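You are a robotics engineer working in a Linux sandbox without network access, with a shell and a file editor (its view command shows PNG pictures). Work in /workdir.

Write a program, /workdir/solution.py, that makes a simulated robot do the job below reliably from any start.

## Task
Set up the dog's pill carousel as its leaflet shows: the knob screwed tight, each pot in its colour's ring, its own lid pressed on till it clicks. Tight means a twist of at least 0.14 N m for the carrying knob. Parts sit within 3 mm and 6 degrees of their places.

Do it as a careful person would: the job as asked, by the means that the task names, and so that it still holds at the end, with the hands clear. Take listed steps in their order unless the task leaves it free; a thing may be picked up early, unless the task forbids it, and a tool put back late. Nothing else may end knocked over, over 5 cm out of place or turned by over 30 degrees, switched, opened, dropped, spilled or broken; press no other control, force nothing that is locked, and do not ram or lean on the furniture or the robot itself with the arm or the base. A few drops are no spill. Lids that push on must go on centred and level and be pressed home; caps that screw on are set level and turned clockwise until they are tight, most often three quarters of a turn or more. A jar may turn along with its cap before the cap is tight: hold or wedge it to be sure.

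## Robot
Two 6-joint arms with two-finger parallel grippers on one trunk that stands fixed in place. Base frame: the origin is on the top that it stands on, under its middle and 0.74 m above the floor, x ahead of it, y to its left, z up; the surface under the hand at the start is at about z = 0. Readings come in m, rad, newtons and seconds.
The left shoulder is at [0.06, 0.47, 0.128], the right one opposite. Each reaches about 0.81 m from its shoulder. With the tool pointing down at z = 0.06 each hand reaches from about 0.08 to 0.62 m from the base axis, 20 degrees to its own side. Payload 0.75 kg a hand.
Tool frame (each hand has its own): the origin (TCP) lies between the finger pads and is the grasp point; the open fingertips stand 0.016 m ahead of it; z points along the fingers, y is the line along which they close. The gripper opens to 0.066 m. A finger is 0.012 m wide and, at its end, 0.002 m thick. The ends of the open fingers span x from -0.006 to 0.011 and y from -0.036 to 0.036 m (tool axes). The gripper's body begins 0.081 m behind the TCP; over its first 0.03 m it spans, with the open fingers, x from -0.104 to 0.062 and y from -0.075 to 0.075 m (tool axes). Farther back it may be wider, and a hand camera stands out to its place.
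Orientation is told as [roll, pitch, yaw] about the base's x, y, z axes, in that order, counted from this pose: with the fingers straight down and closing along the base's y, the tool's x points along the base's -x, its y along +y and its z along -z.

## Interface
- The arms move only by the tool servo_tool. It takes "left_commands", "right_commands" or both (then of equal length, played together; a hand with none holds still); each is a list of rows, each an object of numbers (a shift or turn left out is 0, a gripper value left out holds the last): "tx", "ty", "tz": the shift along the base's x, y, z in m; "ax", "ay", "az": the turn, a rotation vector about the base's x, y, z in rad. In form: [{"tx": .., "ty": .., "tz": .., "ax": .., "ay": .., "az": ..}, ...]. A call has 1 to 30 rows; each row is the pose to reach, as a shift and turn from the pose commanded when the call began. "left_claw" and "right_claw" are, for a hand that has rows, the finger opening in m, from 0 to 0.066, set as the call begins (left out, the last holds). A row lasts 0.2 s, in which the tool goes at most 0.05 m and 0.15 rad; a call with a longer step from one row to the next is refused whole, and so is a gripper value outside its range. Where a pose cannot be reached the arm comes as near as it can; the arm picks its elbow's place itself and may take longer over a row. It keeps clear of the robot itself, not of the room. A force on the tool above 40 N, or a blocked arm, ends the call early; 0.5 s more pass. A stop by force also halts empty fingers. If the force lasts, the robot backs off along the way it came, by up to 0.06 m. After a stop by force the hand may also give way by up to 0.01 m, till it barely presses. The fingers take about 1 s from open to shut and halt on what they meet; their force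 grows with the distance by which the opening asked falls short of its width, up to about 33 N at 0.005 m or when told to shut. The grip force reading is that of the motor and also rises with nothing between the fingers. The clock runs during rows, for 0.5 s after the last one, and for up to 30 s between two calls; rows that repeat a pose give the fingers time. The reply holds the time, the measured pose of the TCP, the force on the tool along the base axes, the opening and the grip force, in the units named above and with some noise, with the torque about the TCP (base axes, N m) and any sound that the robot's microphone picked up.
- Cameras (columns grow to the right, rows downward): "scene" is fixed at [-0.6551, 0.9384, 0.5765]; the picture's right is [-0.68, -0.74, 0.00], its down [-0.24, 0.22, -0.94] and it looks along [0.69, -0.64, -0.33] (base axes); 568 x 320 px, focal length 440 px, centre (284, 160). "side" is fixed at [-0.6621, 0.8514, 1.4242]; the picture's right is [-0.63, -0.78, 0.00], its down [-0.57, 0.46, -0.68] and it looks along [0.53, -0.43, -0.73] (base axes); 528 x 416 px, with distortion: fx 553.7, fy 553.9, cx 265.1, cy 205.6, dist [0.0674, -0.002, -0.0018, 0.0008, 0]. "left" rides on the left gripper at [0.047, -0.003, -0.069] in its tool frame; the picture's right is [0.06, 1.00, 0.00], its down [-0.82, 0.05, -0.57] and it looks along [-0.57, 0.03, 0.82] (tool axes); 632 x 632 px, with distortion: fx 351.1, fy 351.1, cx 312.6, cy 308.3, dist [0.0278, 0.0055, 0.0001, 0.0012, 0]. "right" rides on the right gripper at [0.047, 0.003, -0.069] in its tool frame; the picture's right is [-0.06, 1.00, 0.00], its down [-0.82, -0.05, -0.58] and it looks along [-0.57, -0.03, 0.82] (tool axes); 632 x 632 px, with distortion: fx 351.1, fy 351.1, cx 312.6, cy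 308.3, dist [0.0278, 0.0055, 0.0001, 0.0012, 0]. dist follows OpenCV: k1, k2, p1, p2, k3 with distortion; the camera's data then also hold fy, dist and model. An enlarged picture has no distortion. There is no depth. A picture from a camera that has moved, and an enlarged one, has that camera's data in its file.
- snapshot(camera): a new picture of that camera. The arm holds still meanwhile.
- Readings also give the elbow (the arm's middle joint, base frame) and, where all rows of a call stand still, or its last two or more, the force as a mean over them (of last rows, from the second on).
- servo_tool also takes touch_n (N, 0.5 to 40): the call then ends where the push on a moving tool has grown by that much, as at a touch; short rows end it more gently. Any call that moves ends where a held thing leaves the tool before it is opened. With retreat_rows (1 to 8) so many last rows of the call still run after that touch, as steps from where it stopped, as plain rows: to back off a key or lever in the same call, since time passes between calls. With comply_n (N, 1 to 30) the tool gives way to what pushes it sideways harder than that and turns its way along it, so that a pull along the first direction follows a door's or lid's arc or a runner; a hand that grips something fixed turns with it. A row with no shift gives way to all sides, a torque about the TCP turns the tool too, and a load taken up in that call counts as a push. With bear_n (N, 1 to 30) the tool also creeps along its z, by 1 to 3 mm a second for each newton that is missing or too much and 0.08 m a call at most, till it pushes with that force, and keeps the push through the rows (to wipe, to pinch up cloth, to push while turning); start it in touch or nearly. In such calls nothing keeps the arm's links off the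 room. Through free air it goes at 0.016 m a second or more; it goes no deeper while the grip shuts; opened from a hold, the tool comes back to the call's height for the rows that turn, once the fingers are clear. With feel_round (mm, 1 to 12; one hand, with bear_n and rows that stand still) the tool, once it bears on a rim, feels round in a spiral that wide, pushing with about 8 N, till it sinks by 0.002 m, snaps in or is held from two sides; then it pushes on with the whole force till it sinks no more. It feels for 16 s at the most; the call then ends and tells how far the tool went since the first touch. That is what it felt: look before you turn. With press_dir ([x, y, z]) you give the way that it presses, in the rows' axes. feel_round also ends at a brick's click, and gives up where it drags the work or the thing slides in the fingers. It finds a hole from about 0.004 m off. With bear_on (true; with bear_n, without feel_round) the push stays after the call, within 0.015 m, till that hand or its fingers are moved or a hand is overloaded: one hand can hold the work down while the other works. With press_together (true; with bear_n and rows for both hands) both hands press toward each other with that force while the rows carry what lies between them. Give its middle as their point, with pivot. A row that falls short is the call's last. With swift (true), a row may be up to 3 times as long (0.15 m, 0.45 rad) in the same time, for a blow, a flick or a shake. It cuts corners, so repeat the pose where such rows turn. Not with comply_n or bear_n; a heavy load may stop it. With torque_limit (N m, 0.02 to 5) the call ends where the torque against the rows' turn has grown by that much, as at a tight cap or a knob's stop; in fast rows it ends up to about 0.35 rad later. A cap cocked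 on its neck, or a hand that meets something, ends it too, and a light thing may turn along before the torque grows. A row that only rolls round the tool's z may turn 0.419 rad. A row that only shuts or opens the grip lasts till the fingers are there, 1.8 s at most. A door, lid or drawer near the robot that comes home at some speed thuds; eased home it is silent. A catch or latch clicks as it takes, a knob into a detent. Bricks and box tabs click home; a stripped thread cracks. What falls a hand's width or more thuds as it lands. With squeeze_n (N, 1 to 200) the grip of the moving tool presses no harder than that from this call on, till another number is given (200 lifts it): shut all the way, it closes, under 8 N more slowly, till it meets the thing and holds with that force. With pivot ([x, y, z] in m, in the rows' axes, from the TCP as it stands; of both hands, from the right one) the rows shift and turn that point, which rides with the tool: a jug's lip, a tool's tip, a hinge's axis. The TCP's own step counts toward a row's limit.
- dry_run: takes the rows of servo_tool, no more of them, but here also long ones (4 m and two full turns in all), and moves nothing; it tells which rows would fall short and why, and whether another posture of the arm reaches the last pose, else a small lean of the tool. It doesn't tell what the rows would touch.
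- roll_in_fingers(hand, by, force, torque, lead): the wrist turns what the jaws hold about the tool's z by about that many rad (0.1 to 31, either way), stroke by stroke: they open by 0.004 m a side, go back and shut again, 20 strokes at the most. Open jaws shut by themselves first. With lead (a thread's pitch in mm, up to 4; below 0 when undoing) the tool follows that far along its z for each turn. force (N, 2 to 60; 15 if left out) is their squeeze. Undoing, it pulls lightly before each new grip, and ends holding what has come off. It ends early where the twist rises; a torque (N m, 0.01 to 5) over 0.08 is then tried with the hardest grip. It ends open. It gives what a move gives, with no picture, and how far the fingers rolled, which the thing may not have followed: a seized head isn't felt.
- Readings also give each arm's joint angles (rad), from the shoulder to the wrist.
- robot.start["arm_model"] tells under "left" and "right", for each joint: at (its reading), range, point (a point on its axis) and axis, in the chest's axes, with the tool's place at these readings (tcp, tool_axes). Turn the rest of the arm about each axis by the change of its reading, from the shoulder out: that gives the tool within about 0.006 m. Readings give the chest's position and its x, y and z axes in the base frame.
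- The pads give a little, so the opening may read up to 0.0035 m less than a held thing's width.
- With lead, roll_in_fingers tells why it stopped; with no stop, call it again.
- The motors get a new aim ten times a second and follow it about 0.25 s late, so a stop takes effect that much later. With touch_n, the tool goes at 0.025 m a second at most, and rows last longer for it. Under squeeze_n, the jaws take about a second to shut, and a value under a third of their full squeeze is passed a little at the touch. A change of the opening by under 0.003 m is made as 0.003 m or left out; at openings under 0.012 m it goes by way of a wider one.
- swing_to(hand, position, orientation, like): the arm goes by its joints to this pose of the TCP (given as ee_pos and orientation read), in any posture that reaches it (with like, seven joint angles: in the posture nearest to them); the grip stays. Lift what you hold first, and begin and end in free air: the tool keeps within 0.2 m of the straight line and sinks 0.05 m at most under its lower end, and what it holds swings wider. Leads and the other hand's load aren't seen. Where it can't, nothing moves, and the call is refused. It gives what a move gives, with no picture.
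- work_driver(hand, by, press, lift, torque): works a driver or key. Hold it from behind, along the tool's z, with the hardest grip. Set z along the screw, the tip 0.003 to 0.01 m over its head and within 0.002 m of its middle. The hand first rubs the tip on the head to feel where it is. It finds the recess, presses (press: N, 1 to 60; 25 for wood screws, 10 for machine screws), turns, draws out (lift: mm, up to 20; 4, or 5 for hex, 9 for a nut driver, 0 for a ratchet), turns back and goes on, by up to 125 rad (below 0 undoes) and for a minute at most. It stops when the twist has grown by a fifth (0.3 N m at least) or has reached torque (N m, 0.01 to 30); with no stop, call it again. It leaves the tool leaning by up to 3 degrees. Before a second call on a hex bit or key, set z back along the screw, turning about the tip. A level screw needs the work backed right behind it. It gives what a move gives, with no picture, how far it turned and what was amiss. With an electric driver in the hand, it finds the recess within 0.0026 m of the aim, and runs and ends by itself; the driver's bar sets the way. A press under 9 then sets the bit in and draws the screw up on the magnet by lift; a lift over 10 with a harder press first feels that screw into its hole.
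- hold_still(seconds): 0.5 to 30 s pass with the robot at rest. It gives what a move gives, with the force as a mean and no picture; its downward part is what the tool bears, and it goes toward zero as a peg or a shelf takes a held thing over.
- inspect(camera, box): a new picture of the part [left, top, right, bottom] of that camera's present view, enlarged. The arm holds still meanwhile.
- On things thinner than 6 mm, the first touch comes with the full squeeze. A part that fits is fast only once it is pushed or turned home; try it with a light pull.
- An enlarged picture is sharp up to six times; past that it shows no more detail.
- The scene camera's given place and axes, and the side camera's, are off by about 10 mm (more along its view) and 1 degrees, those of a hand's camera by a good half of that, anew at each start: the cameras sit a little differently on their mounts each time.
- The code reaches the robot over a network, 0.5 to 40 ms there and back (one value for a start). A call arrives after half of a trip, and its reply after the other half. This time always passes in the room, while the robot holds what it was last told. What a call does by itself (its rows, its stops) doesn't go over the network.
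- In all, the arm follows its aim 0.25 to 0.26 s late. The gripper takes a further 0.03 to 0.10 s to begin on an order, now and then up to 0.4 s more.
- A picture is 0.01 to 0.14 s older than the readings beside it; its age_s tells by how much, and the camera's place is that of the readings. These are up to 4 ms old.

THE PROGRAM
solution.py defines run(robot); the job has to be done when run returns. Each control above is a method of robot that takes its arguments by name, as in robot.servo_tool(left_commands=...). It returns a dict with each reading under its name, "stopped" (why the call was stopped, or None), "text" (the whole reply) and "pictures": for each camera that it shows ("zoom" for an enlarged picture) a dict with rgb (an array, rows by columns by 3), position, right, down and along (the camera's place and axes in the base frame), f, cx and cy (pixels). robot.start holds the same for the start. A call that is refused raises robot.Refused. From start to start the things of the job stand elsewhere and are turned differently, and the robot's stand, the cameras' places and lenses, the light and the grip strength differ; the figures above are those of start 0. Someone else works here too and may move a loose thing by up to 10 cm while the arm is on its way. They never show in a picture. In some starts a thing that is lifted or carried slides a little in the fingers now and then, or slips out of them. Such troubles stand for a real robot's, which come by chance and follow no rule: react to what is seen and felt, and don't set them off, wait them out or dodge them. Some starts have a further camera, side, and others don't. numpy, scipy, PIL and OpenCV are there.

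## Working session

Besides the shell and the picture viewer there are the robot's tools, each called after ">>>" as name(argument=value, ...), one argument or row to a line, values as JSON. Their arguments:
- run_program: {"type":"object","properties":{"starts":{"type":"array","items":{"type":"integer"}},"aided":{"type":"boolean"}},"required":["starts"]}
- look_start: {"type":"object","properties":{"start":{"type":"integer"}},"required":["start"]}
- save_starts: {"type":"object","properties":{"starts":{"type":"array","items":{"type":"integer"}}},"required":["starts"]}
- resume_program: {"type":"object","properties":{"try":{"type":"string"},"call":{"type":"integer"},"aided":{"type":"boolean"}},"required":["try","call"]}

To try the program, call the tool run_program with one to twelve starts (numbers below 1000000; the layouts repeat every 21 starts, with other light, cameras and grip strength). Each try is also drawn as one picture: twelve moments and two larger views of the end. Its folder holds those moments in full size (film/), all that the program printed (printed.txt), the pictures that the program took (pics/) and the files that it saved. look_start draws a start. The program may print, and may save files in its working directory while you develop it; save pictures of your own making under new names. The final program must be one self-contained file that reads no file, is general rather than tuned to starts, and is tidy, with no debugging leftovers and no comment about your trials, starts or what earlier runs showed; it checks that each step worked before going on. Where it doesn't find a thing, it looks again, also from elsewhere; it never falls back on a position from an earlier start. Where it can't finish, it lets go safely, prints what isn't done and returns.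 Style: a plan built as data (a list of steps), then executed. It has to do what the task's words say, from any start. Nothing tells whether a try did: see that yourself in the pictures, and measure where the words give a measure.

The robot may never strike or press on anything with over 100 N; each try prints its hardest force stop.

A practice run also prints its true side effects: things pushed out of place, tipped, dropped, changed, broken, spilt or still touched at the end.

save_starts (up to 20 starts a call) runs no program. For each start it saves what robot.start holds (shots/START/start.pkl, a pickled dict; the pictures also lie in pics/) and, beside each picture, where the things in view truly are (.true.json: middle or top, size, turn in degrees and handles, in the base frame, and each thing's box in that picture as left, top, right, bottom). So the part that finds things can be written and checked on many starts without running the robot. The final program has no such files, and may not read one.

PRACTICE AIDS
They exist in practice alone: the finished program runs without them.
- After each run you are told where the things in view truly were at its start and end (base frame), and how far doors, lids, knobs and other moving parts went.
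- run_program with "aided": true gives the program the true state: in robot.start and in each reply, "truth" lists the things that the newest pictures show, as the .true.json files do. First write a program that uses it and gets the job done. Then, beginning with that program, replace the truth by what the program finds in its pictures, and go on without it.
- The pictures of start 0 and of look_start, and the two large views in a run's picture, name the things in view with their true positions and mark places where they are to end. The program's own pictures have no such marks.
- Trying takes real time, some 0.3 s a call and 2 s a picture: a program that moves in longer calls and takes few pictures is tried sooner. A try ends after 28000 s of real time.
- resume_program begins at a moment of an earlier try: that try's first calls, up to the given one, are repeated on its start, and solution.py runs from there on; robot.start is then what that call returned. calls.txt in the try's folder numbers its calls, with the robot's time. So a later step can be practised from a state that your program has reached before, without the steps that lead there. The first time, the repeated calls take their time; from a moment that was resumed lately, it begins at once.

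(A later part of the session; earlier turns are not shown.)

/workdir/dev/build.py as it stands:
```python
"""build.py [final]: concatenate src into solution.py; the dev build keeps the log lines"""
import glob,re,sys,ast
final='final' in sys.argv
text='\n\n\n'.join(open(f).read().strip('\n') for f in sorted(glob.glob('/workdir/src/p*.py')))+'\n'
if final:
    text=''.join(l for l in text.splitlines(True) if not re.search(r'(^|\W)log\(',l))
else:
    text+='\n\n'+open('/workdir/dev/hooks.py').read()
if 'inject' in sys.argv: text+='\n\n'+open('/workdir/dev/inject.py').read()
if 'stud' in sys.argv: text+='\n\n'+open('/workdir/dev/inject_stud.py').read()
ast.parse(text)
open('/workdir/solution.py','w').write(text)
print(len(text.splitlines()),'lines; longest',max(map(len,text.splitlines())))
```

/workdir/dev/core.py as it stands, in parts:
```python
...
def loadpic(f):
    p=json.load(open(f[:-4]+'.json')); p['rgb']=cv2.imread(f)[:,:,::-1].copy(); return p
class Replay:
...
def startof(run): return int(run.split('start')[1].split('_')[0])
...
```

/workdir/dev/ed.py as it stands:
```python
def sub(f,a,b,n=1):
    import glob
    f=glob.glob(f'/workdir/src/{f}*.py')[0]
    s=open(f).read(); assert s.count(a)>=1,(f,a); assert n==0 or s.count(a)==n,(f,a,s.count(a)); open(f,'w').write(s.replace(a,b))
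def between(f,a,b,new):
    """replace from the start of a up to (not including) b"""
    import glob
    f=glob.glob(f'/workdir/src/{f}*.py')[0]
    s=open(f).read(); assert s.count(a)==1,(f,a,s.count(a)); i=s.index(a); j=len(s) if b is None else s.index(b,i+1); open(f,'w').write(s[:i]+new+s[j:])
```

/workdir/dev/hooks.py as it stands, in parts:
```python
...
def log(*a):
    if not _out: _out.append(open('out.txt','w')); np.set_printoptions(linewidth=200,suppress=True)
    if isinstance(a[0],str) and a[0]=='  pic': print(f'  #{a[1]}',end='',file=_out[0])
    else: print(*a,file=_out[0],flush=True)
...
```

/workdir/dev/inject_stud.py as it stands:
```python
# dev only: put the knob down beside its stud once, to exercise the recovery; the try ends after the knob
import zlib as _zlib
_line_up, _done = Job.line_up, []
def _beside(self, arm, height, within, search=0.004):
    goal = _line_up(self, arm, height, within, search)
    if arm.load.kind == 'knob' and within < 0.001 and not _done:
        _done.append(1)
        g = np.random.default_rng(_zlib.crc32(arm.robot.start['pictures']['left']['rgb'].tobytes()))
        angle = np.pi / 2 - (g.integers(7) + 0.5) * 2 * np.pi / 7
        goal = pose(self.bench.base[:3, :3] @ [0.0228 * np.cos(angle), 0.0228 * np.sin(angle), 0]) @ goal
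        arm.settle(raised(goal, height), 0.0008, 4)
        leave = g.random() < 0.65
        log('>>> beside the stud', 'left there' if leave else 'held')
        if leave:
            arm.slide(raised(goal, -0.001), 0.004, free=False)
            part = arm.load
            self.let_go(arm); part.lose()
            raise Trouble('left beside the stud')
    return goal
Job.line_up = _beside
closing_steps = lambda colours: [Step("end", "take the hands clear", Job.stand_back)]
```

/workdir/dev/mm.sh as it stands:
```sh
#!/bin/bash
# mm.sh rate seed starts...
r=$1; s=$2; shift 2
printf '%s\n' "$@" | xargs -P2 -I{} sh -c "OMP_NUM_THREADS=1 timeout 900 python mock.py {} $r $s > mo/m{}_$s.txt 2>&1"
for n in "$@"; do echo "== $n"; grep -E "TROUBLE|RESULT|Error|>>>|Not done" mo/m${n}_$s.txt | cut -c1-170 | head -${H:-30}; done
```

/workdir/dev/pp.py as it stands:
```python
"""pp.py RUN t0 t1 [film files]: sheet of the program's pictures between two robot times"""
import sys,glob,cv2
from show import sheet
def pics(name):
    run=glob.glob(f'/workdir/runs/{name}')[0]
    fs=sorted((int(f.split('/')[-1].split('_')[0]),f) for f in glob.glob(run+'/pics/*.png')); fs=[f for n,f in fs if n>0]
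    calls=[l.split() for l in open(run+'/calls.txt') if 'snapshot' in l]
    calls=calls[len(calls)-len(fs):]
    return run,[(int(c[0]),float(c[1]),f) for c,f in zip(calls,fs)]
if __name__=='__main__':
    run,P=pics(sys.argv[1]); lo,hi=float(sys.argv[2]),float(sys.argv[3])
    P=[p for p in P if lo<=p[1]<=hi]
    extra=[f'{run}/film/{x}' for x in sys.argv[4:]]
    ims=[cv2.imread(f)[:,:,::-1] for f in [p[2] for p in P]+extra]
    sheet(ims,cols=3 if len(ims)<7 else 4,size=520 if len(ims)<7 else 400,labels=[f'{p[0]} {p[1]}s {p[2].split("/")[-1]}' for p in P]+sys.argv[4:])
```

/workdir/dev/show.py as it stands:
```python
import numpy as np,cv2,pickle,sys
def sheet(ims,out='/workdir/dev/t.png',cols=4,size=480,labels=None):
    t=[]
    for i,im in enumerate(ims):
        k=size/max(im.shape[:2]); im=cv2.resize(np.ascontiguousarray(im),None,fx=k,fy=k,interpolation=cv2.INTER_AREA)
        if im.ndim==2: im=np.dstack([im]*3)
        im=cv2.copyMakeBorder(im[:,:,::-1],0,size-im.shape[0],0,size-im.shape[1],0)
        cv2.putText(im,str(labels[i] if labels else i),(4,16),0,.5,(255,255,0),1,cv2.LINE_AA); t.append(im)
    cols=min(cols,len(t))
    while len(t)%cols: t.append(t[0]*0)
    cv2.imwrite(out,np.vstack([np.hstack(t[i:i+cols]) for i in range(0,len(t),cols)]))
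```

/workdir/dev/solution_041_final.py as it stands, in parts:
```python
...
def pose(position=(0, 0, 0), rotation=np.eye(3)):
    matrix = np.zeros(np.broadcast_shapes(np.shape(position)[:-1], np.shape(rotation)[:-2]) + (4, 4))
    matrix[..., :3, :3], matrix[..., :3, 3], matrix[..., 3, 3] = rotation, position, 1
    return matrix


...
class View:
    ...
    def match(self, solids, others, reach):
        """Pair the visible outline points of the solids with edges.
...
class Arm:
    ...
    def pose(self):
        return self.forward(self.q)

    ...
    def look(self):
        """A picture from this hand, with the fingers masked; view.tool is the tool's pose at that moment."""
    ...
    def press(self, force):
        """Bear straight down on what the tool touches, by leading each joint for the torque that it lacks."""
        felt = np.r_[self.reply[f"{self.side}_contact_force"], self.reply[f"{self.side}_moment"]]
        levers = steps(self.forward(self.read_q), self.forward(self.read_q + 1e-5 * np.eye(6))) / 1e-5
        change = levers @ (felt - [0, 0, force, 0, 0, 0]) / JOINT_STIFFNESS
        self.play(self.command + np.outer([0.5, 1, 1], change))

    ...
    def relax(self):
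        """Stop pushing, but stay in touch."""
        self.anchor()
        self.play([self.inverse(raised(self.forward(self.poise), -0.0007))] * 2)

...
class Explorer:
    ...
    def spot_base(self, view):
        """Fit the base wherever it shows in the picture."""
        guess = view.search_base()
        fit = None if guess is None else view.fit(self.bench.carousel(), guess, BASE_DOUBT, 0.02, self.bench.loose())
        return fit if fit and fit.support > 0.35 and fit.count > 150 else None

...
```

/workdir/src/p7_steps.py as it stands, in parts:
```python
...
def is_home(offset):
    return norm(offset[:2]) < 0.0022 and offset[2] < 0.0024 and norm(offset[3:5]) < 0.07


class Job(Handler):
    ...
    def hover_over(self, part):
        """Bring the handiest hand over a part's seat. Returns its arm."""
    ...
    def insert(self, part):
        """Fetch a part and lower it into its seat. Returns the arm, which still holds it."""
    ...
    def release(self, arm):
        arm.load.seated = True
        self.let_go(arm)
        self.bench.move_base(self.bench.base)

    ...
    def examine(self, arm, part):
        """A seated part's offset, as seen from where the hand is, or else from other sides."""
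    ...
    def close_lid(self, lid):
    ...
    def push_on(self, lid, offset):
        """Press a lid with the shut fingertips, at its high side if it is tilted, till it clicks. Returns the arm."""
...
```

>>> resume_program(
  try="041_start154",
  call=512,
)

```text
start 154: the program ran to its end; ended at 954 s after 0 calls; force stops 0; side effects: pill lid pink is still touched; picture: runs/044_start154/film.png
truly, at the start (base frame, m): pill carousel base middle [0.253, -0.05, 0.016], turned -99.0 degrees; day pot middle [0.305, 0.16, 0.017], turned -10.0 degrees; day pot middle [0.427, 0.161, 0.017], turned -85.0 degrees; day pot middle [0.436, 0.002, 0.017], turned -126.0 degrees; day pot middle [0.289, 0.222, 0.017], turned -21.0 degrees; day pot middle [0.213, 0.126, 0.017], turned 130.0 degrees; day pot middle [0.189, 0.201, 0.017], turned -111.0 degrees; day pot middle [0.448, 0.074, 0.017], turned -23.0 degrees; day lid middle [0.318, -0.34, 0.006], turned -173.0 degrees; day lid middle [0.319, -0.426, 0.006], turned 44.0 degrees; day lid middle [0.091, -0.293, 0.006], turned 72.0 degrees; day lid middle [0.06, -0.165, 0.006], turned -101.0 degrees; day lid middle [0.279, -0.215, 0.006], turned 67.0 degrees; day lid middle [0.444, -0.155, 0.006], turned 113.0 degrees; day lid middle [0.233, -0.341, 0.006], turned 78.0 degrees; carrying knob middle [0.427, -0.331, 0.017], turned 151.0 degrees
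truly, at the end (base frame, m): pill carousel base middle [0.252, -0.049, 0.016], turned -101.0 degrees; day pot middle [0.312, -0.06, 0.037], turned 131.0 degrees; day pot middle [0.281, -0.103, 0.037], turned -5.0 degrees; day pot middle [0.228, -0.105, 0.037], turned -116.0 degrees; day pot middle [0.193, -0.065, 0.037], turned 29.0 degrees; day pot middle [0.203, -0.013, 0.037], turned 139.0 degrees; day pot middle [0.25, 0.012, 0.037], turned -128.0 degrees; day pot middle [0.298, -0.01, 0.037], turned -63.0 degrees; day lid middle [0.318, -0.34, 0.006], turned -173.0 degrees; day lid middle [0.319, -0.426, 0.006], turned 44.0 degrees; day lid middle [0.091, -0.293, 0.006], turned 72.0 degrees; day lid middle [0.06, -0.165, 0.006], turned -101.0 degrees; day lid middle [0.279, -0.215, 0.006], turned 67.0 degrees; day lid middle [0.25, 0.012, 0.051], turned -42.0 degrees; day lid middle [0.298, -0.011, 0.053], turned -122.0 degrees; carrying knob middle [0.252, -0.049, 0.06], turned 24.0 degrees
{'stopped': None, 'clock': 954.2, 'right_ee_pos': [0.2982, -0.0121, 0.0648], 'right_orientation': [0.006, 0.011, -2.786], 'right_contact_force': [0.8, 3.4, 2.0], 'right_moment': [-0.05, -0.04, -0.06], 'right_grip_width': 0.0411, 'right_gripper_force': 33.4}
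```

>>> resume_program(
  try="041_start154",
  call=514,
)

```text
start 154: the program ran to its end; ended at 957 s after 0 calls; force stops 0; side effects: pill lid pink is still touched; picture: runs/045_start154/film.png
truly, at the start (base frame, m): pill carousel base middle [0.253, -0.05, 0.016], turned -99.0 degrees; day pot middle [0.305, 0.16, 0.017], turned -10.0 degrees; day pot middle [0.427, 0.161, 0.017], turned -85.0 degrees; day pot middle [0.436, 0.002, 0.017], turned -126.0 degrees; day pot middle [0.289, 0.222, 0.017], turned -21.0 degrees; day pot middle [0.213, 0.126, 0.017], turned 130.0 degrees; day pot middle [0.189, 0.201, 0.017], turned -111.0 degrees; day pot middle [0.448, 0.074, 0.017], turned -23.0 degrees; day lid middle [0.318, -0.34, 0.006], turned -173.0 degrees; day lid middle [0.319, -0.426, 0.006], turned 44.0 degrees; day lid middle [0.091, -0.293, 0.006], turned 72.0 degrees; day lid middle [0.06, -0.165, 0.006], turned -101.0 degrees; day lid middle [0.279, -0.215, 0.006], turned 67.0 degrees; day lid middle [0.444, -0.155, 0.006], turned 113.0 degrees; day lid middle [0.233, -0.341, 0.006], turned 78.0 degrees; carrying knob middle [0.427, -0.331, 0.017], turned 151.0 degrees
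truly, at the end (base frame, m): pill carousel base middle [0.252, -0.049, 0.016], turned -101.0 degrees; day pot middle [0.312, -0.06, 0.037], turned 131.0 degrees; day pot middle [0.281, -0.103, 0.037], turned -5.0 degrees; day pot middle [0.228, -0.105, 0.037], turned -116.0 degrees; day pot middle [0.193, -0.065, 0.037], turned 29.0 degrees; day pot middle [0.203, -0.013, 0.037], turned 139.0 degrees; day pot middle [0.25, 0.012, 0.037], turned -128.0 degrees; day pot middle [0.298, -0.01, 0.037], turned -63.0 degrees; day lid middle [0.318, -0.34, 0.006], turned -173.0 degrees; day lid middle [0.319, -0.426, 0.006], turned 44.0 degrees; day lid middle [0.091, -0.293, 0.006], turned 72.0 degrees; day lid middle [0.06, -0.165, 0.006], turned -101.0 degrees; day lid middle [0.279, -0.215, 0.006], turned 67.0 degrees; day lid middle [0.25, 0.012, 0.051], turned -42.0 degrees; day lid middle [0.298, -0.01, 0.052], turned -122.0 degrees; carrying knob middle [0.252, -0.049, 0.06], turned 24.0 degrees
{'stopped': None, 'clock': 956.6, 'right_ee_pos': [0.2979, -0.0118, 0.0638], 'right_orientation': [0.006, 0.011, -2.784], 'right_contact_force': [1.2, 3.7, 9.3], 'right_moment': [0.1, -0.07, -0.01], 'right_grip_width': 0.0411, 'right_gripper_force': 33.4}
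```

```bash
cd /workdir && cat > solution.py <<'EOF'
def run(robot):
    print([k for k in robot.start if not k.startswith(("left_", "right_"))])
    print({k: v for k, v in robot.start.items() if k in ("clock", "heard", "stopped") or k.startswith("right_") and "joint" not in k and "elbow" not in k})
    print([line for line in str(robot.start.get("text")).splitlines() if not line.startswith(("left_", "right_", "chest"))])
EOF
python - <<'EOF'
import re
# how long the opening call after a lid's insertion usually takes
import glob
for run in ('042_start154',):
    L=[l.split() for l in open(f'/workdir/runs/{run}/calls.txt')]
    print([(l[0],l[1],l[3][:4]) for l in L[527:552]])
EOF
grep -n "snap" runs/042_start154/out.txt | cut -c1-80; grep -hoE "!! \w+ [0-9.]+ [a-z]+.{0,30}" runs/0[34]*/out.txt | awk '{print $4,$5}' | sort | uniq -c
```

```text
[('528', '989.7', 'snap'), ('529', '991.7', 'serv'), ('530', '993.6', 'serv'), ('531', '994.9', 'serv'), ('532', '996.1', 'serv'), ('533', '997.2', 'serv'), ('534', '998.1', 'serv'), ('535', '999.8', 'serv'), ('536', '1002.0', 'serv'), ('537', '1002.0', 'snap'), ('538', '1008.8', 'serv'), ('539', '1011.0', 'serv'), ('540', '1016.5', 'serv'), ('541', '1016.5', 'snap'), ('542', '1018.9', 'serv'), ('543', '1020.8', 'serv'), ('544', '1022.8', 'serv'), ('545', '1023.9', 'serv'), ('546', '1025.0', 'serv'), ('547', '1026.1', 'serv'), ('548', '1027.2', 'serv'), ('549', '1028.2', 'serv'), ('550', '1029.9', 'serv'), ('551', '1032.0', 'serv'), ('552', '1032.0', 'snap')]
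411:  !! left 950.0 snap None [-1.18  0.74  1.09  0.02  1.29  0.24]
450:  !! left 1027.2 snap None [-1.12  0.91  0.8   0.02  1.43  1.17]
486:  !! right 1083.2 snap None [ 1.02  0.68  1.2  -0.02  1.26 -1.79]
521:  !! right 1133.5 snap None [ 1.03  0.53  1.45 -0.02  1.16 -0.91]
556:  !! right 1179.5 snap None [ 1.14  0.44  1.58 -0.02  1.11 -0.1 ]
596:  !! right 1237.3 snap None [ 1.25  0.5   1.48 -0.02  1.16  0.88]
633:  !! left 1296.6 snap None [-1.29  0.78  1.02  0.02  1.34 -0.56]
    464 snap None
      9 snap stopped
     35 thud None
      2 thud stopped
```

>>> resume_program(
  try="041_start154",
  call=516,
)

```text
start 154: the program ran to its end; ended at 960 s after 0 calls; force stops 0; side effects: none; picture: runs/046_start154/film.png
truly, at the start (base frame, m): pill carousel base middle [0.253, -0.05, 0.016], turned -99.0 degrees; day pot middle [0.305, 0.16, 0.017], turned -10.0 degrees; day pot middle [0.427, 0.161, 0.017], turned -85.0 degrees; day pot middle [0.436, 0.002, 0.017], turned -126.0 degrees; day pot middle [0.289, 0.222, 0.017], turned -21.0 degrees; day pot middle [0.213, 0.126, 0.017], turned 130.0 degrees; day pot middle [0.189, 0.201, 0.017], turned -111.0 degrees; day pot middle [0.448, 0.074, 0.017], turned -23.0 degrees; day lid middle [0.318, -0.34, 0.006], turned -173.0 degrees; day lid middle [0.319, -0.426, 0.006], turned 44.0 degrees; day lid middle [0.091, -0.293, 0.006], turned 72.0 degrees; day lid middle [0.06, -0.165, 0.006], turned -101.0 degrees; day lid middle [0.279, -0.215, 0.006], turned 67.0 degrees; day lid middle [0.444, -0.155, 0.006], turned 113.0 degrees; day lid middle [0.233, -0.341, 0.006], turned 78.0 degrees; carrying knob middle [0.427, -0.331, 0.017], turned 151.0 degrees
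truly, at the end (base frame, m): pill carousel base middle [0.252, -0.049, 0.016], turned -101.0 degrees; day pot middle [0.312, -0.06, 0.037], turned 131.0 degrees; day pot middle [0.281, -0.103, 0.037], turned -5.0 degrees; day pot middle [0.228, -0.105, 0.037], turned -116.0 degrees; day pot middle [0.193, -0.065, 0.037], turned 29.0 degrees; day pot middle [0.203, -0.013, 0.037], turned 139.0 degrees; day pot middle [0.25, 0.012, 0.037], turned -128.0 degrees; day pot middle [0.298, -0.01, 0.037], turned -63.0 degrees; day lid middle [0.318, -0.34, 0.006], turned -173.0 degrees; day lid middle [0.319, -0.426, 0.006], turned 44.0 degrees; day lid middle [0.091, -0.293, 0.006], turned 72.0 degrees; day lid middle [0.06, -0.165, 0.006], turned -101.0 degrees; day lid middle [0.279, -0.215, 0.006], turned 67.0 degrees; day lid middle [0.25, 0.012, 0.051], turned -42.0 degrees; day lid middle [0.298, -0.01, 0.053], turned -122.0 degrees; carrying knob middle [0.252, -0.049, 0.06], turned 24.0 degrees
['stopped', 'text', 'clock', "right joints allow a turn about the tool's z of", 'chest position', 'chest axes', 'heard', 'pictures', 'arm_model']
{'stopped': None, 'clock': 960.3, 'right_ee_pos': [0.298, -0.0112, 0.0643], 'right_orientation': [0.004, 0.013, -2.784], 'right_contact_force': [-1.6, -2.1, -0.7], 'right_mean force': [-0.65, -1.44, 0.04], 'right_moment': [-0.01, -0.06, -0.03], 'right_grip_width': 0.048, 'right_gripper_force': 0.2, 'heard': 'snap'}
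['clock: 960.3', "right joints allow a turn about the tool's z of: [5.411, -0.524]", 'heard: snap']
```

```bash
cd /workdir && sed -n 592,608p runs/041_start156/calls.txt | tr '\n' ';'; echo; python - <<'EOF'
import re,glob,collections,numpy as np
C=collections.Counter(); drop=[]; none=[]
for f in sorted(glob.glob('runs/0[234]*/out.txt')):
    snap=False; last=None
    for l in open(f):
        l=re.sub(r'  #\d+','',l)
        if '!!' in l and ' snap' in l: snap=True; continue
        m=re.match(r'  press (\d+) \[(.*?)\] \[(.*?)\]',l)
        if m:
            z=float(m[2].split()[2])
            if snap:
                C[int(m[1])]+=1
                if last is not None: drop.append(last-z)
            elif m[1]=='36': none.append(f)
            last=z
        else: last=None
        snap=False
print('force at the click',sorted(C.items())); print('drop at the click',np.percentile(drop,[0,1,5,50,95]).round(1)); print('36 N with no click',none)
EOF
cd dev && cat > basetrack.py <<'EOF'
"""basetrack.py RUN: where the base is seen, by the arms' raw readings, in the early pictures"""
from core import *
import pp,core,sys
core.log=lambda *a:None
run=sys.argv[1]; R=Job(Replay(startof(run)%21)); P=pp.pics(run)[1]; last={}
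for c,t,f in P:
    if t>float(sys.argv[2]): break
    side='right' if 'right' in f else 'left'; arm=R.arms[side=='right']; arm.robot.pic=loadpic(f); v=arm.look(); fit=R.spot_base(v)
    if fit: print(f'{t:.0f}s {side[0]} z{v.tool[2,3]:.2f} ({fit.pose[0,3]:.3f},{fit.pose[1,3]:.3f})',end='; ')
print()
EOF
(OMP_NUM_THREADS=1 python basetrack.py 041_start157 330 > a.txt 2>&1 &) ; OMP_NUM_THREADS=1 python basetrack.py 041_start161 420 > b.txt 2>&1; sleep 3; cat a.txt; echo; cat b.txt
```

```text
592 1086.3 s snapshot;593 1088.5 s servo_tool;594 1088.5 s snapshot;595 1090.4 s servo_tool;596 1092.3 s servo_tool;597 1094.4 s servo_tool;598 1096.5 s servo_tool;599 1097.8 s servo_tool;600 1098.9 s servo_tool;601 1102.4 s servo_tool;602 1103.5 s servo_tool;603 1104.2 s swing_to;604 1105.1 s servo_tool;605 1106.7 s servo_tool;606 1108.8 s servo_tool;607 1108.8 s snapshot;608 1114.2 s servo_tool;
force at the click [(8, 1), (12, 5), (14, 34), (16, 30), (20, 256), (22, 2), (24, 41), (25, 156), (27, 7), (29, 3)]
drop at the click [-0.1  0.4  0.6  1.   1.4]
36 N with no click ['runs/030_start51/out.txt', 'runs/030_start51/out.txt', 'runs/030_start51/out.txt', 'runs/030_start51/out.txt', 'runs/030_start51/out.txt', 'runs/030_start55/out.txt', 'runs/030_start55/out.txt', 'runs/030_start55/out.txt', 'runs/030_start55/out.txt', 'runs/030_start55/out.txt', 'runs/030_start55/out.txt', 'runs/030_start55/out.txt', 'runs/030_start55/out.txt', 'runs/030_start55/out.txt', 'runs/030_start55/out.txt', 'runs/035_start11/out.txt', 'runs/035_start11/out.txt', 'runs/035_start11/out.txt', 'runs/035_start11/out.txt', 'runs/035_start11/out.txt', 'runs/035_start11/out.txt']
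14s l z0.28 (0.203,-0.042); 22s l z0.09 (0.229,-0.049); 37s l z0.14 (0.176,-0.010); 41s l z0.11 (0.173,-0.017); 54s l z0.11 (0.182,-0.016); 57s l z0.26 (0.175,-0.011); 67s l z0.14 (0.173,0.004); 72s l z0.10 (0.176,-0.012); 75s l z0.23 (0.173,-0.009); 87s r z0.28 (0.171,0.002); 95s r z0.14 (0.179,-0.006); 110s r z0.13 (0.169,-0.010); 114s r z0.09 (0.167,-0.007); 120s r z0.17 (0.181,-0.002); 124s r z0.16 (0.166,-0.017); 131s r z0.13 (0.167,-0.012); 143s r z0.11 (0.167,-0.007); 156s r z0.17 (0.165,-0.005); 167s r z0.28 (0.170,0.002); 174s r z0.27 (0.166,-0.011); 191s l z0.28 (0.161,0.000); 197s l z0.27 (0.167,-0.000); 251s r z0.14 (0.167,-0.008); 253s r z0.12 (0.169,-0.008); 283s r z0.13 (0.166,-0.006); 284s r z0.11 (0.167,-0.007); 309s r z0.10 (0.167,-0.007); 

17s l z0.27 (0.159,-0.102); 26s l z0.14 (0.186,-0.089); 30s l z0.10 (0.184,-0.099); 42s l z0.14 (0.180,-0.086); 45s l z0.17 (0.175,-0.094); 51s l z0.12 (0.183,-0.096); 55s l z0.10 (0.176,-0.094); 60s l z0.21 (0.187,-0.101); 66s l z0.17 (0.175,-0.090); 77s r z0.28 (0.157,-0.091); 85s r z0.09 (0.205,-0.111); 100s r z0.10 (0.182,-0.122); 107s r z0.16 (0.170,-0.168); 112s r z0.18 (0.167,-0.123); 121s r z0.25 (0.158,-0.128); 135s r z0.12 (0.162,-0.129); 149s r z0.15 (0.174,-0.122); 164s r z0.25 (0.155,-0.122); 181s l z0.27 (0.154,-0.131); 187s l z0.11 (0.175,-0.126); 190s l z0.14 (0.181,-0.119); 207s l z0.14 (0.176,-0.116); 210s l z0.11 (0.170,-0.123); 215s l z0.13 (0.178,-0.128); 223s l z0.21 (0.182,-0.131); 229s l z0.17 (0.170,-0.120); 231s l z0.16 (0.168,-0.127); 244s r z0.28 (0.150,-0.121); 250s r z0.27 (0.165,-0.160); 272s l z0.27 (0.154,-0.132); 289s r z0.28 (0.158,-0.107); 292s r z0.26 (0.163,-0.131); 295s r z0.29 (0.167,-0.171); 314s l z0.28 (0.157,-0.140); 317s l z0.27 (0.155,-0.133); 
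```

```bash
cd /workdir/dev && python - <<'EOF'
from ed import sub
sub('p4','''    clicked: bool = False
''','''    clicked: bool = False
    pressed: bool = False
''')
sub('p7','''ATTEMPTS = 7
''','''GENTLY, FIRMLY = (6, 10, 14), (8, 14, 20, 25, 29, 33, 36)
PROUD = 0.0013
ATTEMPTS = 7
''')
sub('p7','''    def close_lid(self, lid):
        if lid.seated:
            arm = self.hover_over(lid)
        else:
            arm = self.insert(lid)
            self.release(arm)
            lid.clicked = "snap" in arm.heard
        offset = self.examine(arm, lid)
        if not (lid.clicked and is_home(offset)) and (lid.clicked or offset[2] < 0.006):
            offset = self.examine(self.push_on(lid, offset), lid)
''','''    def close_lid(self, lid):
        """A snap while a lid is put on need not be its click, so each is pressed, and again if it stands proud."""
        if lid.seated:
            arm = self.hover_over(lid)
        else:
            arm = self.insert(lid)
            self.release(arm)
            lid.clicked, lid.pressed = "snap" in arm.heard, False
        offset = self.examine(arm, lid)
        if lid.clicked and not is_home(offset):
            offset = self.examine(self.push_on(lid, offset, GENTLY), lid)
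        if offset[2] < 0.006 and not (lid.clicked and lid.pressed and offset[2] < PROUD):
            offset = self.examine(self.push_on(lid, offset, FIRMLY), lid)
            lid.pressed = True
''')
sub('p7','def push_on(self, lid, offset):','def push_on(self, lid, offset, forces):')
sub('p7','for force in (6, 10, 14) if lid.clicked else (8, 14, 20, 25, 29, 33, 36):','for force in forces:')
EOF
grep -n "def close_lid" -A48 ../src/p7_steps.py | grep -v "log("; cat ../solution.py
```

```text
233:    def close_lid(self, lid):
234-        """A snap while a lid is put on need not be its click, so each is pressed, and again if it stands proud."""
235-        if lid.seated:
236-            arm = self.hover_over(lid)
237-        else:
238-            arm = self.insert(lid)
239-            self.release(arm)
240-            lid.clicked, lid.pressed = "snap" in arm.heard, False
241-        offset = self.examine(arm, lid)
242-        if lid.clicked and not is_home(offset):
243-            offset = self.examine(self.push_on(lid, offset, GENTLY), lid)
244-        if offset[2] < 0.006 and not (lid.clicked and lid.pressed and offset[2] < PROUD):
245-            offset = self.examine(self.push_on(lid, offset, FIRMLY), lid)
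246-            lid.pressed = True
247-        if not lid.clicked and offset[2] > 0.004:
248-            self.unseat(lid, offset)
249-        if not (lid.clicked and is_home(offset)):
250-            raise Trouble(f"{lid} is not home")
251-
252-    def push_on(self, lid, offset, forces):
253-        """Press a lid with the shut fingertips, at its high side if it is tilted, till it clicks. Returns the arm."""
254-        arm = self.hover_over(lid)
255-        self.check_base(arm.look(), 0.008, [lid])
256-        side = np.clip(0.12 * np.array([-offset[4], offset[3]]), -0.01, 0.01)
257-        goal = arm.tips_at(placed(self.bench.base @ lid.seat @ twist(offset), np.array([[*side, HEIGHT["lid"]]]))[0])
258-        arm.claw(0)
259-        arm.settle(raised(goal, 0.008), 0.0015, 3)
260-        arm.heard = ""
261-        arm.slide(raised(goal, -0.001), 0.004, free=False)
262-        with suppress(Trouble):
263-            for force in forces:
264-                arm.press(force)
266-                if "snap" in arm.heard or (goal - arm.pose)[2, 3] > 0.008 + max(offset[2], 0):
267-                    break
268-        arm.relax()
269-        lid.clicked |= "snap" in arm.heard
270-        arm.slide(raised(arm.pose, HOVER))
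271-        arm.claw(OPEN)
272-        return arm
273-
274-    # ---- running the plan
275-
276-    @staticmethod
277-    def back_off(arm):
278-        """Take an arm in hand and lift it clear. It keeps what it carries, and lets go of anything else."""
279-        arm.adrift = True
280-        arm.anchor()
281-        if arm.load and not arm.holding:
def run(robot):
    print([k for k in robot.start if not k.startswith(("left_", "right_"))])
    print({k: v for k, v in robot.start.items() if k in ("clock", "heard", "stopped") or k.startswith("right_") and "joint" not in k and "elbow" not in k})
    print([line for line in str(robot.start.get("text")).splitlines() if not line.startswith(("left_", "right_", "chest"))])
```

>>> resume_program(
  try="041_start156",
  call=601,
)

```text
start 156: the program ran to its end; ended at 1102 s after 0 calls; force stops 0; side effects: pill lid red is still touched; picture: runs/047_start156/film.png
truly, at the start (base frame, m): pill carousel base middle [0.363, 0.016, 0.016], turned -5.0 degrees; day pot middle [0.118, 0.216, 0.017], turned -159.0 degrees; day pot middle [0.227, -0.164, 0.017], turned -158.0 degrees; day pot middle [0.116, 0.29, 0.017], turned 122.0 degrees; day pot middle [0.489, 0.203, 0.017], turned -126.0 degrees; day pot middle [0.26, 0.188, 0.017], turned 81.0 degrees; day pot middle [0.329, 0.173, 0.017], turned -111.0 degrees; day pot middle [0.249, 0.421, 0.017], turned -166.0 degrees; day lid middle [0.4, -0.2, 0.006], turned 180.0 degrees; day lid middle [0.385, -0.358, 0.006], turned -106.0 degrees; day lid middle [0.298, -0.151, 0.006], turned -20.0 degrees; day lid middle [0.172, -0.265, 0.006], turned -60.0 degrees; day lid middle [0.24, -0.228, 0.006], turned -6.0 degrees; day lid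 middle [0.152, -0.072, 0.006], turned -51.0 degrees; day lid middle [0.321, -0.243, 0.006], turned 86.0 degrees; carrying knob middle [0.452, -0.295, 0.017], turned -80.0 degrees
truly, at the end (base frame, m): pill carousel base middle [0.363, 0.016, 0.016], turned -5.0 degrees; day pot middle [0.369, 0.076, 0.037], turned 179.0 degrees; day pot middle [0.414, 0.05, 0.037], turned 159.0 degrees; day pot middle [0.422, -0.003, 0.037], turned -17.0 degrees; day pot middle [0.385, -0.041, 0.037], turned 0.0 degrees; day pot middle [0.333, -0.037, 0.037], turned -134.0 degrees; day pot middle [0.303, 0.008, 0.037], turned -56.0 degrees; day pot middle [0.318, 0.058, 0.037], turned -167.0 degrees; day lid middle [0.369, 0.076, 0.052], turned -173.0 degrees; day lid middle [0.385, -0.358, 0.006], turned -106.0 degrees; day lid middle [0.298, -0.151, 0.006], turned -20.0 degrees; day lid middle [0.172, -0.265, 0.006], turned -60.0 degrees; day lid middle [0.24, -0.228, 0.006], turned -6.0 degrees; day lid middle [0.303, 0.008, 0.051], turned -95.0 degrees; day lid middle [0.318, 0.058, 0.051], turned 142.0 degrees; carrying knob middle [0.363, 0.016, 0.06], turned -10.0 degrees
['stopped', 'text', 'clock', "left joints allow a turn about the tool's z of", 'the left tool went since the first touch', 'chest position', 'chest axes', 'stopped in row 4 (left hand)', 'pictures', 'arm_model']
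{'stopped': 'stopped in row 4 (left hand): it sank and bears again, or is held from two sides; the commanded pose is now the measured one', 'clock': 1102.4, 'right_ee_pos': [0.3008, -0.4607, 0.2411], 'right_orientation': [0.096, 0.016, -0.045], 'right_contact_force': [0.8, -1.0, 0.4], 'right_mean force': [0.6, -0.08, 0.22], 'right_moment': [0.03, 0.03, 0.03], 'right_grip_width': 0.0661, 'right_gripper_force': 0.0}
['clock: 1102.4', "left joints allow a turn about the tool's z of: [1.92, -4.014]", 'the left tool went since the first touch: [-0.0001, -0.0003, -0.0057]', 'stopped in row 4 (left hand): it sank and bears again, or is held from two sides; the commanded pose is now the measured one']
```

>>> resume_program(
  try="041_start156",
  call=605,
)

```text
start 156: the program ran to its end; ended at 1107 s after 0 calls; force stops 0; side effects: none; picture: runs/048_start156/film.png
truly, at the start (base frame, m): pill carousel base middle [0.363, 0.016, 0.016], turned -5.0 degrees; day pot middle [0.118, 0.216, 0.017], turned -159.0 degrees; day pot middle [0.227, -0.164, 0.017], turned -158.0 degrees; day pot middle [0.116, 0.29, 0.017], turned 122.0 degrees; day pot middle [0.489, 0.203, 0.017], turned -126.0 degrees; day pot middle [0.26, 0.188, 0.017], turned 81.0 degrees; day pot middle [0.329, 0.173, 0.017], turned -111.0 degrees; day pot middle [0.249, 0.421, 0.017], turned -166.0 degrees; day lid middle [0.4, -0.2, 0.006], turned 180.0 degrees; day lid middle [0.385, -0.358, 0.006], turned -106.0 degrees; day lid middle [0.298, -0.151, 0.006], turned -20.0 degrees; day lid middle [0.172, -0.265, 0.006], turned -60.0 degrees; day lid middle [0.24, -0.228, 0.006], turned -6.0 degrees; day lid middle [0.152, -0.072, 0.006], turned -51.0 degrees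; day lid middle [0.321, -0.243, 0.006], turned 86.0 degrees; carrying knob middle [0.452, -0.295, 0.017], turned -80.0 degrees
truly, at the end (base frame, m): pill carousel base middle [0.363, 0.016, 0.016], turned -5.0 degrees; day pot middle [0.368, 0.077, 0.037], turned 179.0 degrees; day pot middle [0.414, 0.05, 0.037], turned 159.0 degrees; day pot middle [0.422, -0.003, 0.037], turned -17.0 degrees; day pot middle [0.385, -0.041, 0.037], turned 0.0 degrees; day pot middle [0.333, -0.037, 0.037], turned -134.0 degrees; day pot middle [0.303, 0.008, 0.037], turned -56.0 degrees; day pot middle [0.318, 0.058, 0.037], turned -167.0 degrees; day lid middle [0.369, 0.077, 0.053], turned -173.0 degrees; day lid middle [0.385, -0.358, 0.006], turned -106.0 degrees; day lid middle [0.298, -0.151, 0.006], turned -20.0 degrees; day lid middle [0.172, -0.265, 0.006], turned -60.0 degrees; day lid middle [0.24, -0.228, 0.006], turned -6.0 degrees; day lid middle [0.303, 0.008, 0.051], turned -95.0 degrees; day lid middle [0.318, 0.058, 0.051], turned 142.0 degrees; carrying knob middle [0.363, 0.016, 0.06], turned -10.0 degrees
['stopped', 'text', 'clock', "left joints allow a turn about the tool's z of", 'chest position', 'chest axes', 'heard', 'pictures', 'arm_model']
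{'stopped': None, 'clock': 1106.7, 'right_ee_pos': [0.3007, -0.4606, 0.2412], 'right_orientation': [0.096, 0.016, -0.045], 'right_contact_force': [0.7, -1.0, 0.4], 'right_mean force': [0.5, -0.03, 0.19], 'right_moment': [0.03, 0.03, 0.03], 'right_grip_width': 0.0661, 'right_gripper_force': 0.0, 'heard': 'snap'}
['clock: 1106.7', "left joints allow a turn about the tool's z of: [1.92, -4.014]", 'heard: snap']
```

```bash
cd /workdir/dev && python - <<'EOF'
from ed import sub
sub('p7','''        arm.relax()
        lid.clicked |= "snap" in arm.heard
''','''        lid.clicked |= "snap" in arm.heard
        arm.relax()
''')
EOF
cat > inject_snap.py <<'EOF'
# dev only: false snaps and early clicks while a lid is put on
_release, _count = Job.release, [0]
def _early(self, arm):
    part = arm.load
    mode = None
    if part.kind == 'lid':
        mode = ('fake', 'half', 'click', 'half', 'fake', 'click', 'half')[_count[0] % 7]; _count[0] += 1
        for force in dict(half=(11, 13), click=(14, 20, 25, 29)).get(mode, ()):
            if 'snap' not in arm.heard: arm.press(force)
        log('>>>', mode, part, 'heard before release:', arm.heard.strip())
    _release(self, arm)
    if mode == 'fake': arm.heard += ' snap'
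    if mode: log('>>> heard after release:', arm.heard.strip())
Job.release = _early
EOF
cd .. && sed -i "s#^ast.parse(text)#if 'snap' in sys.argv: text+='\\\\n\\\\n'+open('/workdir/dev/inject_snap.py').read()\nast.parse(text)#" dev/build.py && cd dev && ./mm.sh 0.1 3 5 12 && cd .. && python dev/build.py snap && cp -r src src_bak_049
```

```text
== 5
>>> base moved [-0.031 -0.018  0.   ]
>>> moved the green lid [0.033 0.034 0.   ]
TROUBLE press the green lid on the green lid has moved 923.3 
RESULT ['5', '0.1', '3'] [] 1055 59
== 12
>>> base moved [-0.031 -0.018  0.   ]
>>> moved the green lid [0.033 0.034 0.   ]
>>> drop the yellow lid up [ 0.419 -0.184  0.134]
TROUBLE press the yellow lid on the yellow lid has slipped 951.2 
TROUBLE press the green lid on the green lid has moved 1001.1 
RESULT ['12', '0.1', '3'] [] 1133 64
1989 lines; longest 342
```

>>> run_program(
  starts=[154,156,2,11],
)

```text
start 154: the program ran to its end; ended at 1313 s after 759 calls; force stops 0; side effects: none; picture: runs/049_start154/film.png
truly, at the start (base frame, m): pill carousel base middle [0.253, -0.05, 0.016], turned -99.0 degrees; day pot middle [0.305, 0.16, 0.017], turned -10.0 degrees; day pot middle [0.427, 0.161, 0.017], turned -85.0 degrees; day pot middle [0.436, 0.002, 0.017], turned -126.0 degrees; day pot middle [0.289, 0.222, 0.017], turned -21.0 degrees; day pot middle [0.213, 0.126, 0.017], turned 130.0 degrees; day pot middle [0.189, 0.201, 0.017], turned -111.0 degrees; day pot middle [0.448, 0.074, 0.017], turned -23.0 degrees; day lid middle [0.318, -0.34, 0.006], turned -173.0 degrees; day lid middle [0.319, -0.426, 0.006], turned 44.0 degrees; day lid middle [0.091, -0.293, 0.006], turned 72.0 degrees; day lid middle [0.06, -0.165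, 0.006], turned -101.0 degrees; day lid middle [0.279, -0.215, 0.006], turned 67.0 degrees; day lid middle [0.444, -0.155, 0.006], turned 113.0 degrees; day lid middle [0.233, -0.341, 0.006], turned 78.0 degrees; carrying knob middle [0.427, -0.331, 0.017], turned 151.0 degrees
truly, at the end (base frame, m): pill carousel base middle [0.253, -0.05, 0.016], turned -99.0 degrees; day pot middle [0.313, -0.06, 0.037], turned 130.0 degrees; day pot middle [0.283, -0.103, 0.037], turned -4.0 degrees; day pot middle [0.229, -0.107, 0.037], turned -116.0 degrees; day pot middle [0.194, -0.067, 0.037], turned 29.0 degrees; day pot middle [0.203, -0.015, 0.037], turned 141.0 degrees; day pot middle [0.249, 0.011, 0.037], turned -129.0 degrees; day pot middle [0.299, -0.01, 0.037], turned -11.0 degrees; day lid middle [0.313, -0.06, 0.051], turned -53.0 degrees; day lid middle [0.283, -0.103, 0.051], turned 126.0 degrees; day lid middle [0.229, -0.107, 0.051], turned 33.0 degrees; day lid middle [0.194, -0.067, 0.051], turned 159.0 degrees; day lid middle [0.203, -0.015, 0.051], turned 7.0 degrees; day lid middle [0.249, 0.011, 0.051], turned -37.0 degrees; day lid middle [0.299, -0.01, 0.051], turned -122.0 degrees; carrying knob middle [0.253, -0.05, 0.06], turned 22.0 degrees
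The pill carousel is set up.

start 156: the program ran to its end; ended at 3429 s after 1676 calls; force stops 0; side effects: pill lid red is still touched; picture: runs/049_start156/film.png
truly, at the start (base frame, m): pill carousel base middle [0.363, 0.016, 0.016], turned -5.0 degrees; day pot middle [0.118, 0.216, 0.017], turned -159.0 degrees; day pot middle [0.227, -0.164, 0.017], turned -158.0 degrees; day pot middle [0.116, 0.29, 0.017], turned 122.0 degrees; day pot middle [0.489, 0.203, 0.017], turned -126.0 degrees; day pot middle [0.26, 0.188, 0.017], turned 81.0 degrees; day pot middle [0.329, 0.173, 0.017], turned -111.0 degrees; day pot middle [0.249, 0.421, 0.017], turned -166.0 degrees; day lid middle [0.4, -0.2, 0.006], turned 180.0 degrees; day lid middle [0.385, -0.358, 0.006], turned -106.0 degrees; day lid middle [0.298, -0.151, 0.006], turned -20.0 degrees; day lid middle [0.172, -0.265, 0.006], turned -60.0 degrees; day lid middle [0.24, -0.228, 0.006], turned -6.0 degrees; day lid middle [0.152, -0.072, 0.006], turned -51.0 degrees; day lid middle [0.321, -0.243, 0.006], turned 86.0 degrees; carrying knob middle [0.452, -0.295, 0.017], turned -80.0 degrees
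truly, at the end (base frame, m): pill carousel base middle [0.308, 0.028, 0.016], turned -5.0 degrees; day pot middle [0.313, 0.089, 0.037], turned 175.0 degrees; day pot middle [0.358, 0.062, 0.037], turned -99.0 degrees; day pot middle [0.366, 0.009, 0.037], turned 24.0 degrees; day pot middle [0.329, -0.03, 0.037], turned -37.0 degrees; day pot middle [0.277, -0.025, 0.037], turned 174.0 degrees; day pot middle [0.247, 0.02, 0.037], turned -7.0 degrees; day pot middle [0.263, 0.07, 0.037], turned 158.0 degrees; day lid middle [0.091, 0.033, 0.06], turned -6.0 degrees; day lid middle [0.385, -0.358, 0.006], turned -106.0 degrees; day lid middle [0.298, -0.151, 0.006], turned -20.0 degrees; day lid middle [0.172, -0.265, 0.006], turned -60.0 degrees; day lid middle [0.24, -0.228, 0.006], turned -6.0 degrees; day lid middle [0.247, 0.02, 0.053], turned -161.0 degrees; day lid middle [0.088, -0.112, 0.006], turned 126.0 degrees; carrying knob middle [0.308, 0.028, 0.06], turned 9.0 degrees
bot's body; short by 0.035 m and 0.0 rad)
press the blue lid on: the right arm was stopped: row 3 (row 3: the arm would meet the robot's body; short by 0.006 m and 0.017 rad)
press the blue lid on: the right arm was stopped: row 3 (row 3: the arm would meet the robot's body; short by 0.009 m and 0.017 rad)
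take the hands clear: the right arm was stopped: row 3 (row 3: the arm would meet the robot's body; short by 0.006 m and 0.017 rad)
take the hands clear: the right arm was stopped: row 3 (row 3: the arm would meet the robot's body; short by 0.006 m and 0.017 rad)
take the hands clear: the right arm was stopped: row 3 (row 3: the arm would meet the robot's body; short by 0.008 m and 0.017 rad)
take the hands clear: the right arm was stopped: row 3 (row 3: the arm would meet the robot's body; short by 0.008 m and 0.017 rad)
take the hands clear: the right arm was stopped: row 3 (row 3: the arm would meet the robot's body; short by 0.007 m and 0.017 rad)
take the hands clear: the right arm was stopped: row 3 (row 3: the arm would meet the robot's body; short by 0.006 m and 0.017 rad)
take the hands clear: the right arm was stopped: row 3 (row 3: the arm would meet the robot's body; short by 0.006 m and 0.017 rad)
take the hands clear: the right arm was stopped: row 3 (row 3: the arm would meet the robot's body; short by 0.009 m and 0.017 rad)
take the hands clear: the right arm was stopped: row 3 (row 3: the arm would meet the robot's body; short by 0.008 m and 0.017 rad)
take the hands clear: the right arm was stopped: row 3 (row 3: the arm would meet the robot's body; short by 0.008 m and 0.017 rad)
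take the hands clear: the right arm was stopped: row 3 (row 3: the arm would meet the robot's body; short by 0.008 m and 0.017 rad)
take the hands clear: the right arm was stopped: row 3 (row 3: the arm would meet the robot's body; short by 0.008 m and 0.017 rad)
take the hands clear: the right arm was stopped: row 3 (row 3: the arm would meet the robot's body; short by 0.006 m and 0.017 rad)
take the hands clear: the right arm was stopped: row 3 (row 3: the arm would meet the robot's body; short by 0.006 m and 0.017 rad)
Not done: press the purple lid on; press the pink lid on; press the red lid on; press the orange lid on; press the yellow lid on; press the green lid on; press the blue lid on; check the purple lid; check the pink lid; check the red lid; check the orange lid; check the yellow lid; check the green lid; check the blue lid; take the hands clear

start 2: the program ran to its end; ended at 1405 s after 818 calls; force stops 0; side effects: none; picture: runs/049_start2/film.png
truly, at the start (base frame, m): pill carousel base middle [0.318, -0.156, 0.016], turned 89.0 degrees; day pot middle [0.401, 0.061, 0.017], turned -178.0 degrees; day pot middle [0.243, 0.018, 0.017], turned 36.0 degrees; day pot middle [0.397, 0.125, 0.017], turned 102.0 degrees; day pot middle [0.332, 0.013, 0.017], turned -122.0 degrees; day pot middle [0.374, -0.326, 0.017], turned -153.0 degrees; day pot middle [0.166, 0.108, 0.017], turned 87.0 degrees; day pot middle [0.074, -0.109, 0.017], turned -78.0 degrees; day lid middle [0.273, -0.422, 0.006], turned 23.0 degrees; day lid middle [0.444, -0.497, 0.006], turned 46.0 degrees; day lid middle [0.493, -0.125, 0.006], turned -162.0 degrees; day lid middle [0.439, -0.394, 0.006], turned -99.0 degrees; day lid middle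 [0.319, -0.548, 0.006], turned -25.0 degrees; day lid middle [0.051, -0.221, 0.006], turned 114.0 degrees; day lid middle [0.354, -0.393, 0.006], turned -5.0 degrees; carrying knob middle [0.203, -0.437, 0.017], turned -95.0 degrees
truly, at the end (base frame, m): pill carousel base middle [0.318, -0.156, 0.016], turned 89.0 degrees; day pot middle [0.257, -0.155, 0.037], turned 71.0 degrees; day pot middle [0.281, -0.108, 0.037], turned -65.0 degrees; day pot middle [0.333, -0.097, 0.037], turned -63.0 degrees; day pot middle [0.374, -0.131, 0.037], turned -9.0 degrees; day pot middle [0.372, -0.184, 0.037], turned -26.0 degrees; day pot middle [0.331, -0.216, 0.037], turned 99.0 degrees; day pot middle [0.28, -0.203, 0.037], turned -128.0 degrees; day lid middle [0.257, -0.155, 0.051], turned -8.0 degrees; day lid middle [0.281, -0.108, 0.051], turned -25.0 degrees; day lid middle [0.333, -0.097, 0.051], turned -3.0 degrees; day lid middle [0.374, -0.131, 0.051], turned 71.0 degrees; day lid middle [0.372, -0.184, 0.051], turned 117.0 degrees; day lid middle [0.331, -0.216, 0.051], turned 104.0 degrees; day lid middle [0.28, -0.203, 0.051], turned 14.0 degrees; carrying knob middle [0.318, -0.156, 0.06], turned -26.0 degrees
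The pill carousel is set up.

start 11: the program ran to its end; ended at 1315 s after 749 calls; force stops 0; side effects: none; picture: runs/049_start11/film.png
truly, at the start (base frame, m): pill carousel base middle [0.221, -0.077, 0.016], turned 50.0 degrees; day pot middle [0.119, 0.178, 0.017], turned -135.0 degrees; day pot middle [0.499, -0.016, 0.017], turned -128.0 degrees; day pot middle [0.208, 0.263, 0.017], turned 25.0 degrees; day pot middle [0.536, 0.156, 0.017], turned 84.0 degrees; day pot middle [0.283, 0.215, 0.017], turned 132.0 degrees; day pot middle [0.365, 0.193, 0.017], turned 57.0 degrees; day pot middle [0.429, 0.126, 0.017], turned -111.0 degrees; day lid middle [0.406, -0.384, 0.006], turned -134.0 degrees; day lid middle [0.484, -0.157, 0.006], turned -36.0 degrees; day lid middle [0.341, -0.482, 0.006], turned -83.0 degrees; day lid middle [0.366, -0.295, 0.006], turned 179.0 degrees; day lid middle [0.05, -0.299, 0.006], turned -103.0 degrees; day lid middle [0.43, -0.293, 0.006], turned 1.0 degrees; day lid middle [0.183, -0.283, 0.006], turned -41.0 degrees; carrying knob middle [0.452, -0.535, 0.017], turned -50.0 degrees
truly, at the end (base frame, m): pill carousel base middle [0.221, -0.079, 0.016], turned 49.0 degrees; day pot middle [0.175, -0.039, 0.037], turned -107.0 degrees; day pot middle [0.223, -0.018, 0.037], turned 101.0 degrees; day pot middle [0.27, -0.043, 0.037], turned -81.0 degrees; day pot middle [0.279, -0.095, 0.037], turned -8.0 degrees; day pot middle [0.245, -0.135, 0.037], turned 111.0 degrees; day pot middle [0.192, -0.133, 0.037], turned -5.0 degrees; day pot middle [0.161, -0.091, 0.037], turned -72.0 degrees; day lid middle [0.175, -0.039, 0.051], turned 156.0 degrees; day lid middle [0.223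, -0.018, 0.051], turned 123.0 degrees; day lid middle [0.27, -0.043, 0.051], turned 109.0 degrees; day lid middle [0.279, -0.095, 0.051], turned -73.0 degrees; day lid middle [0.245, -0.135, 0.051], turned -95.0 degrees; day lid middle [0.192, -0.133, 0.051], turned 59.0 degrees; day lid middle [0.161, -0.091, 0.051], turned -113.0 degrees; carrying knob middle [0.221, -0.079, 0.06], turned -50.0 degrees
The pill carousel is set up.
```

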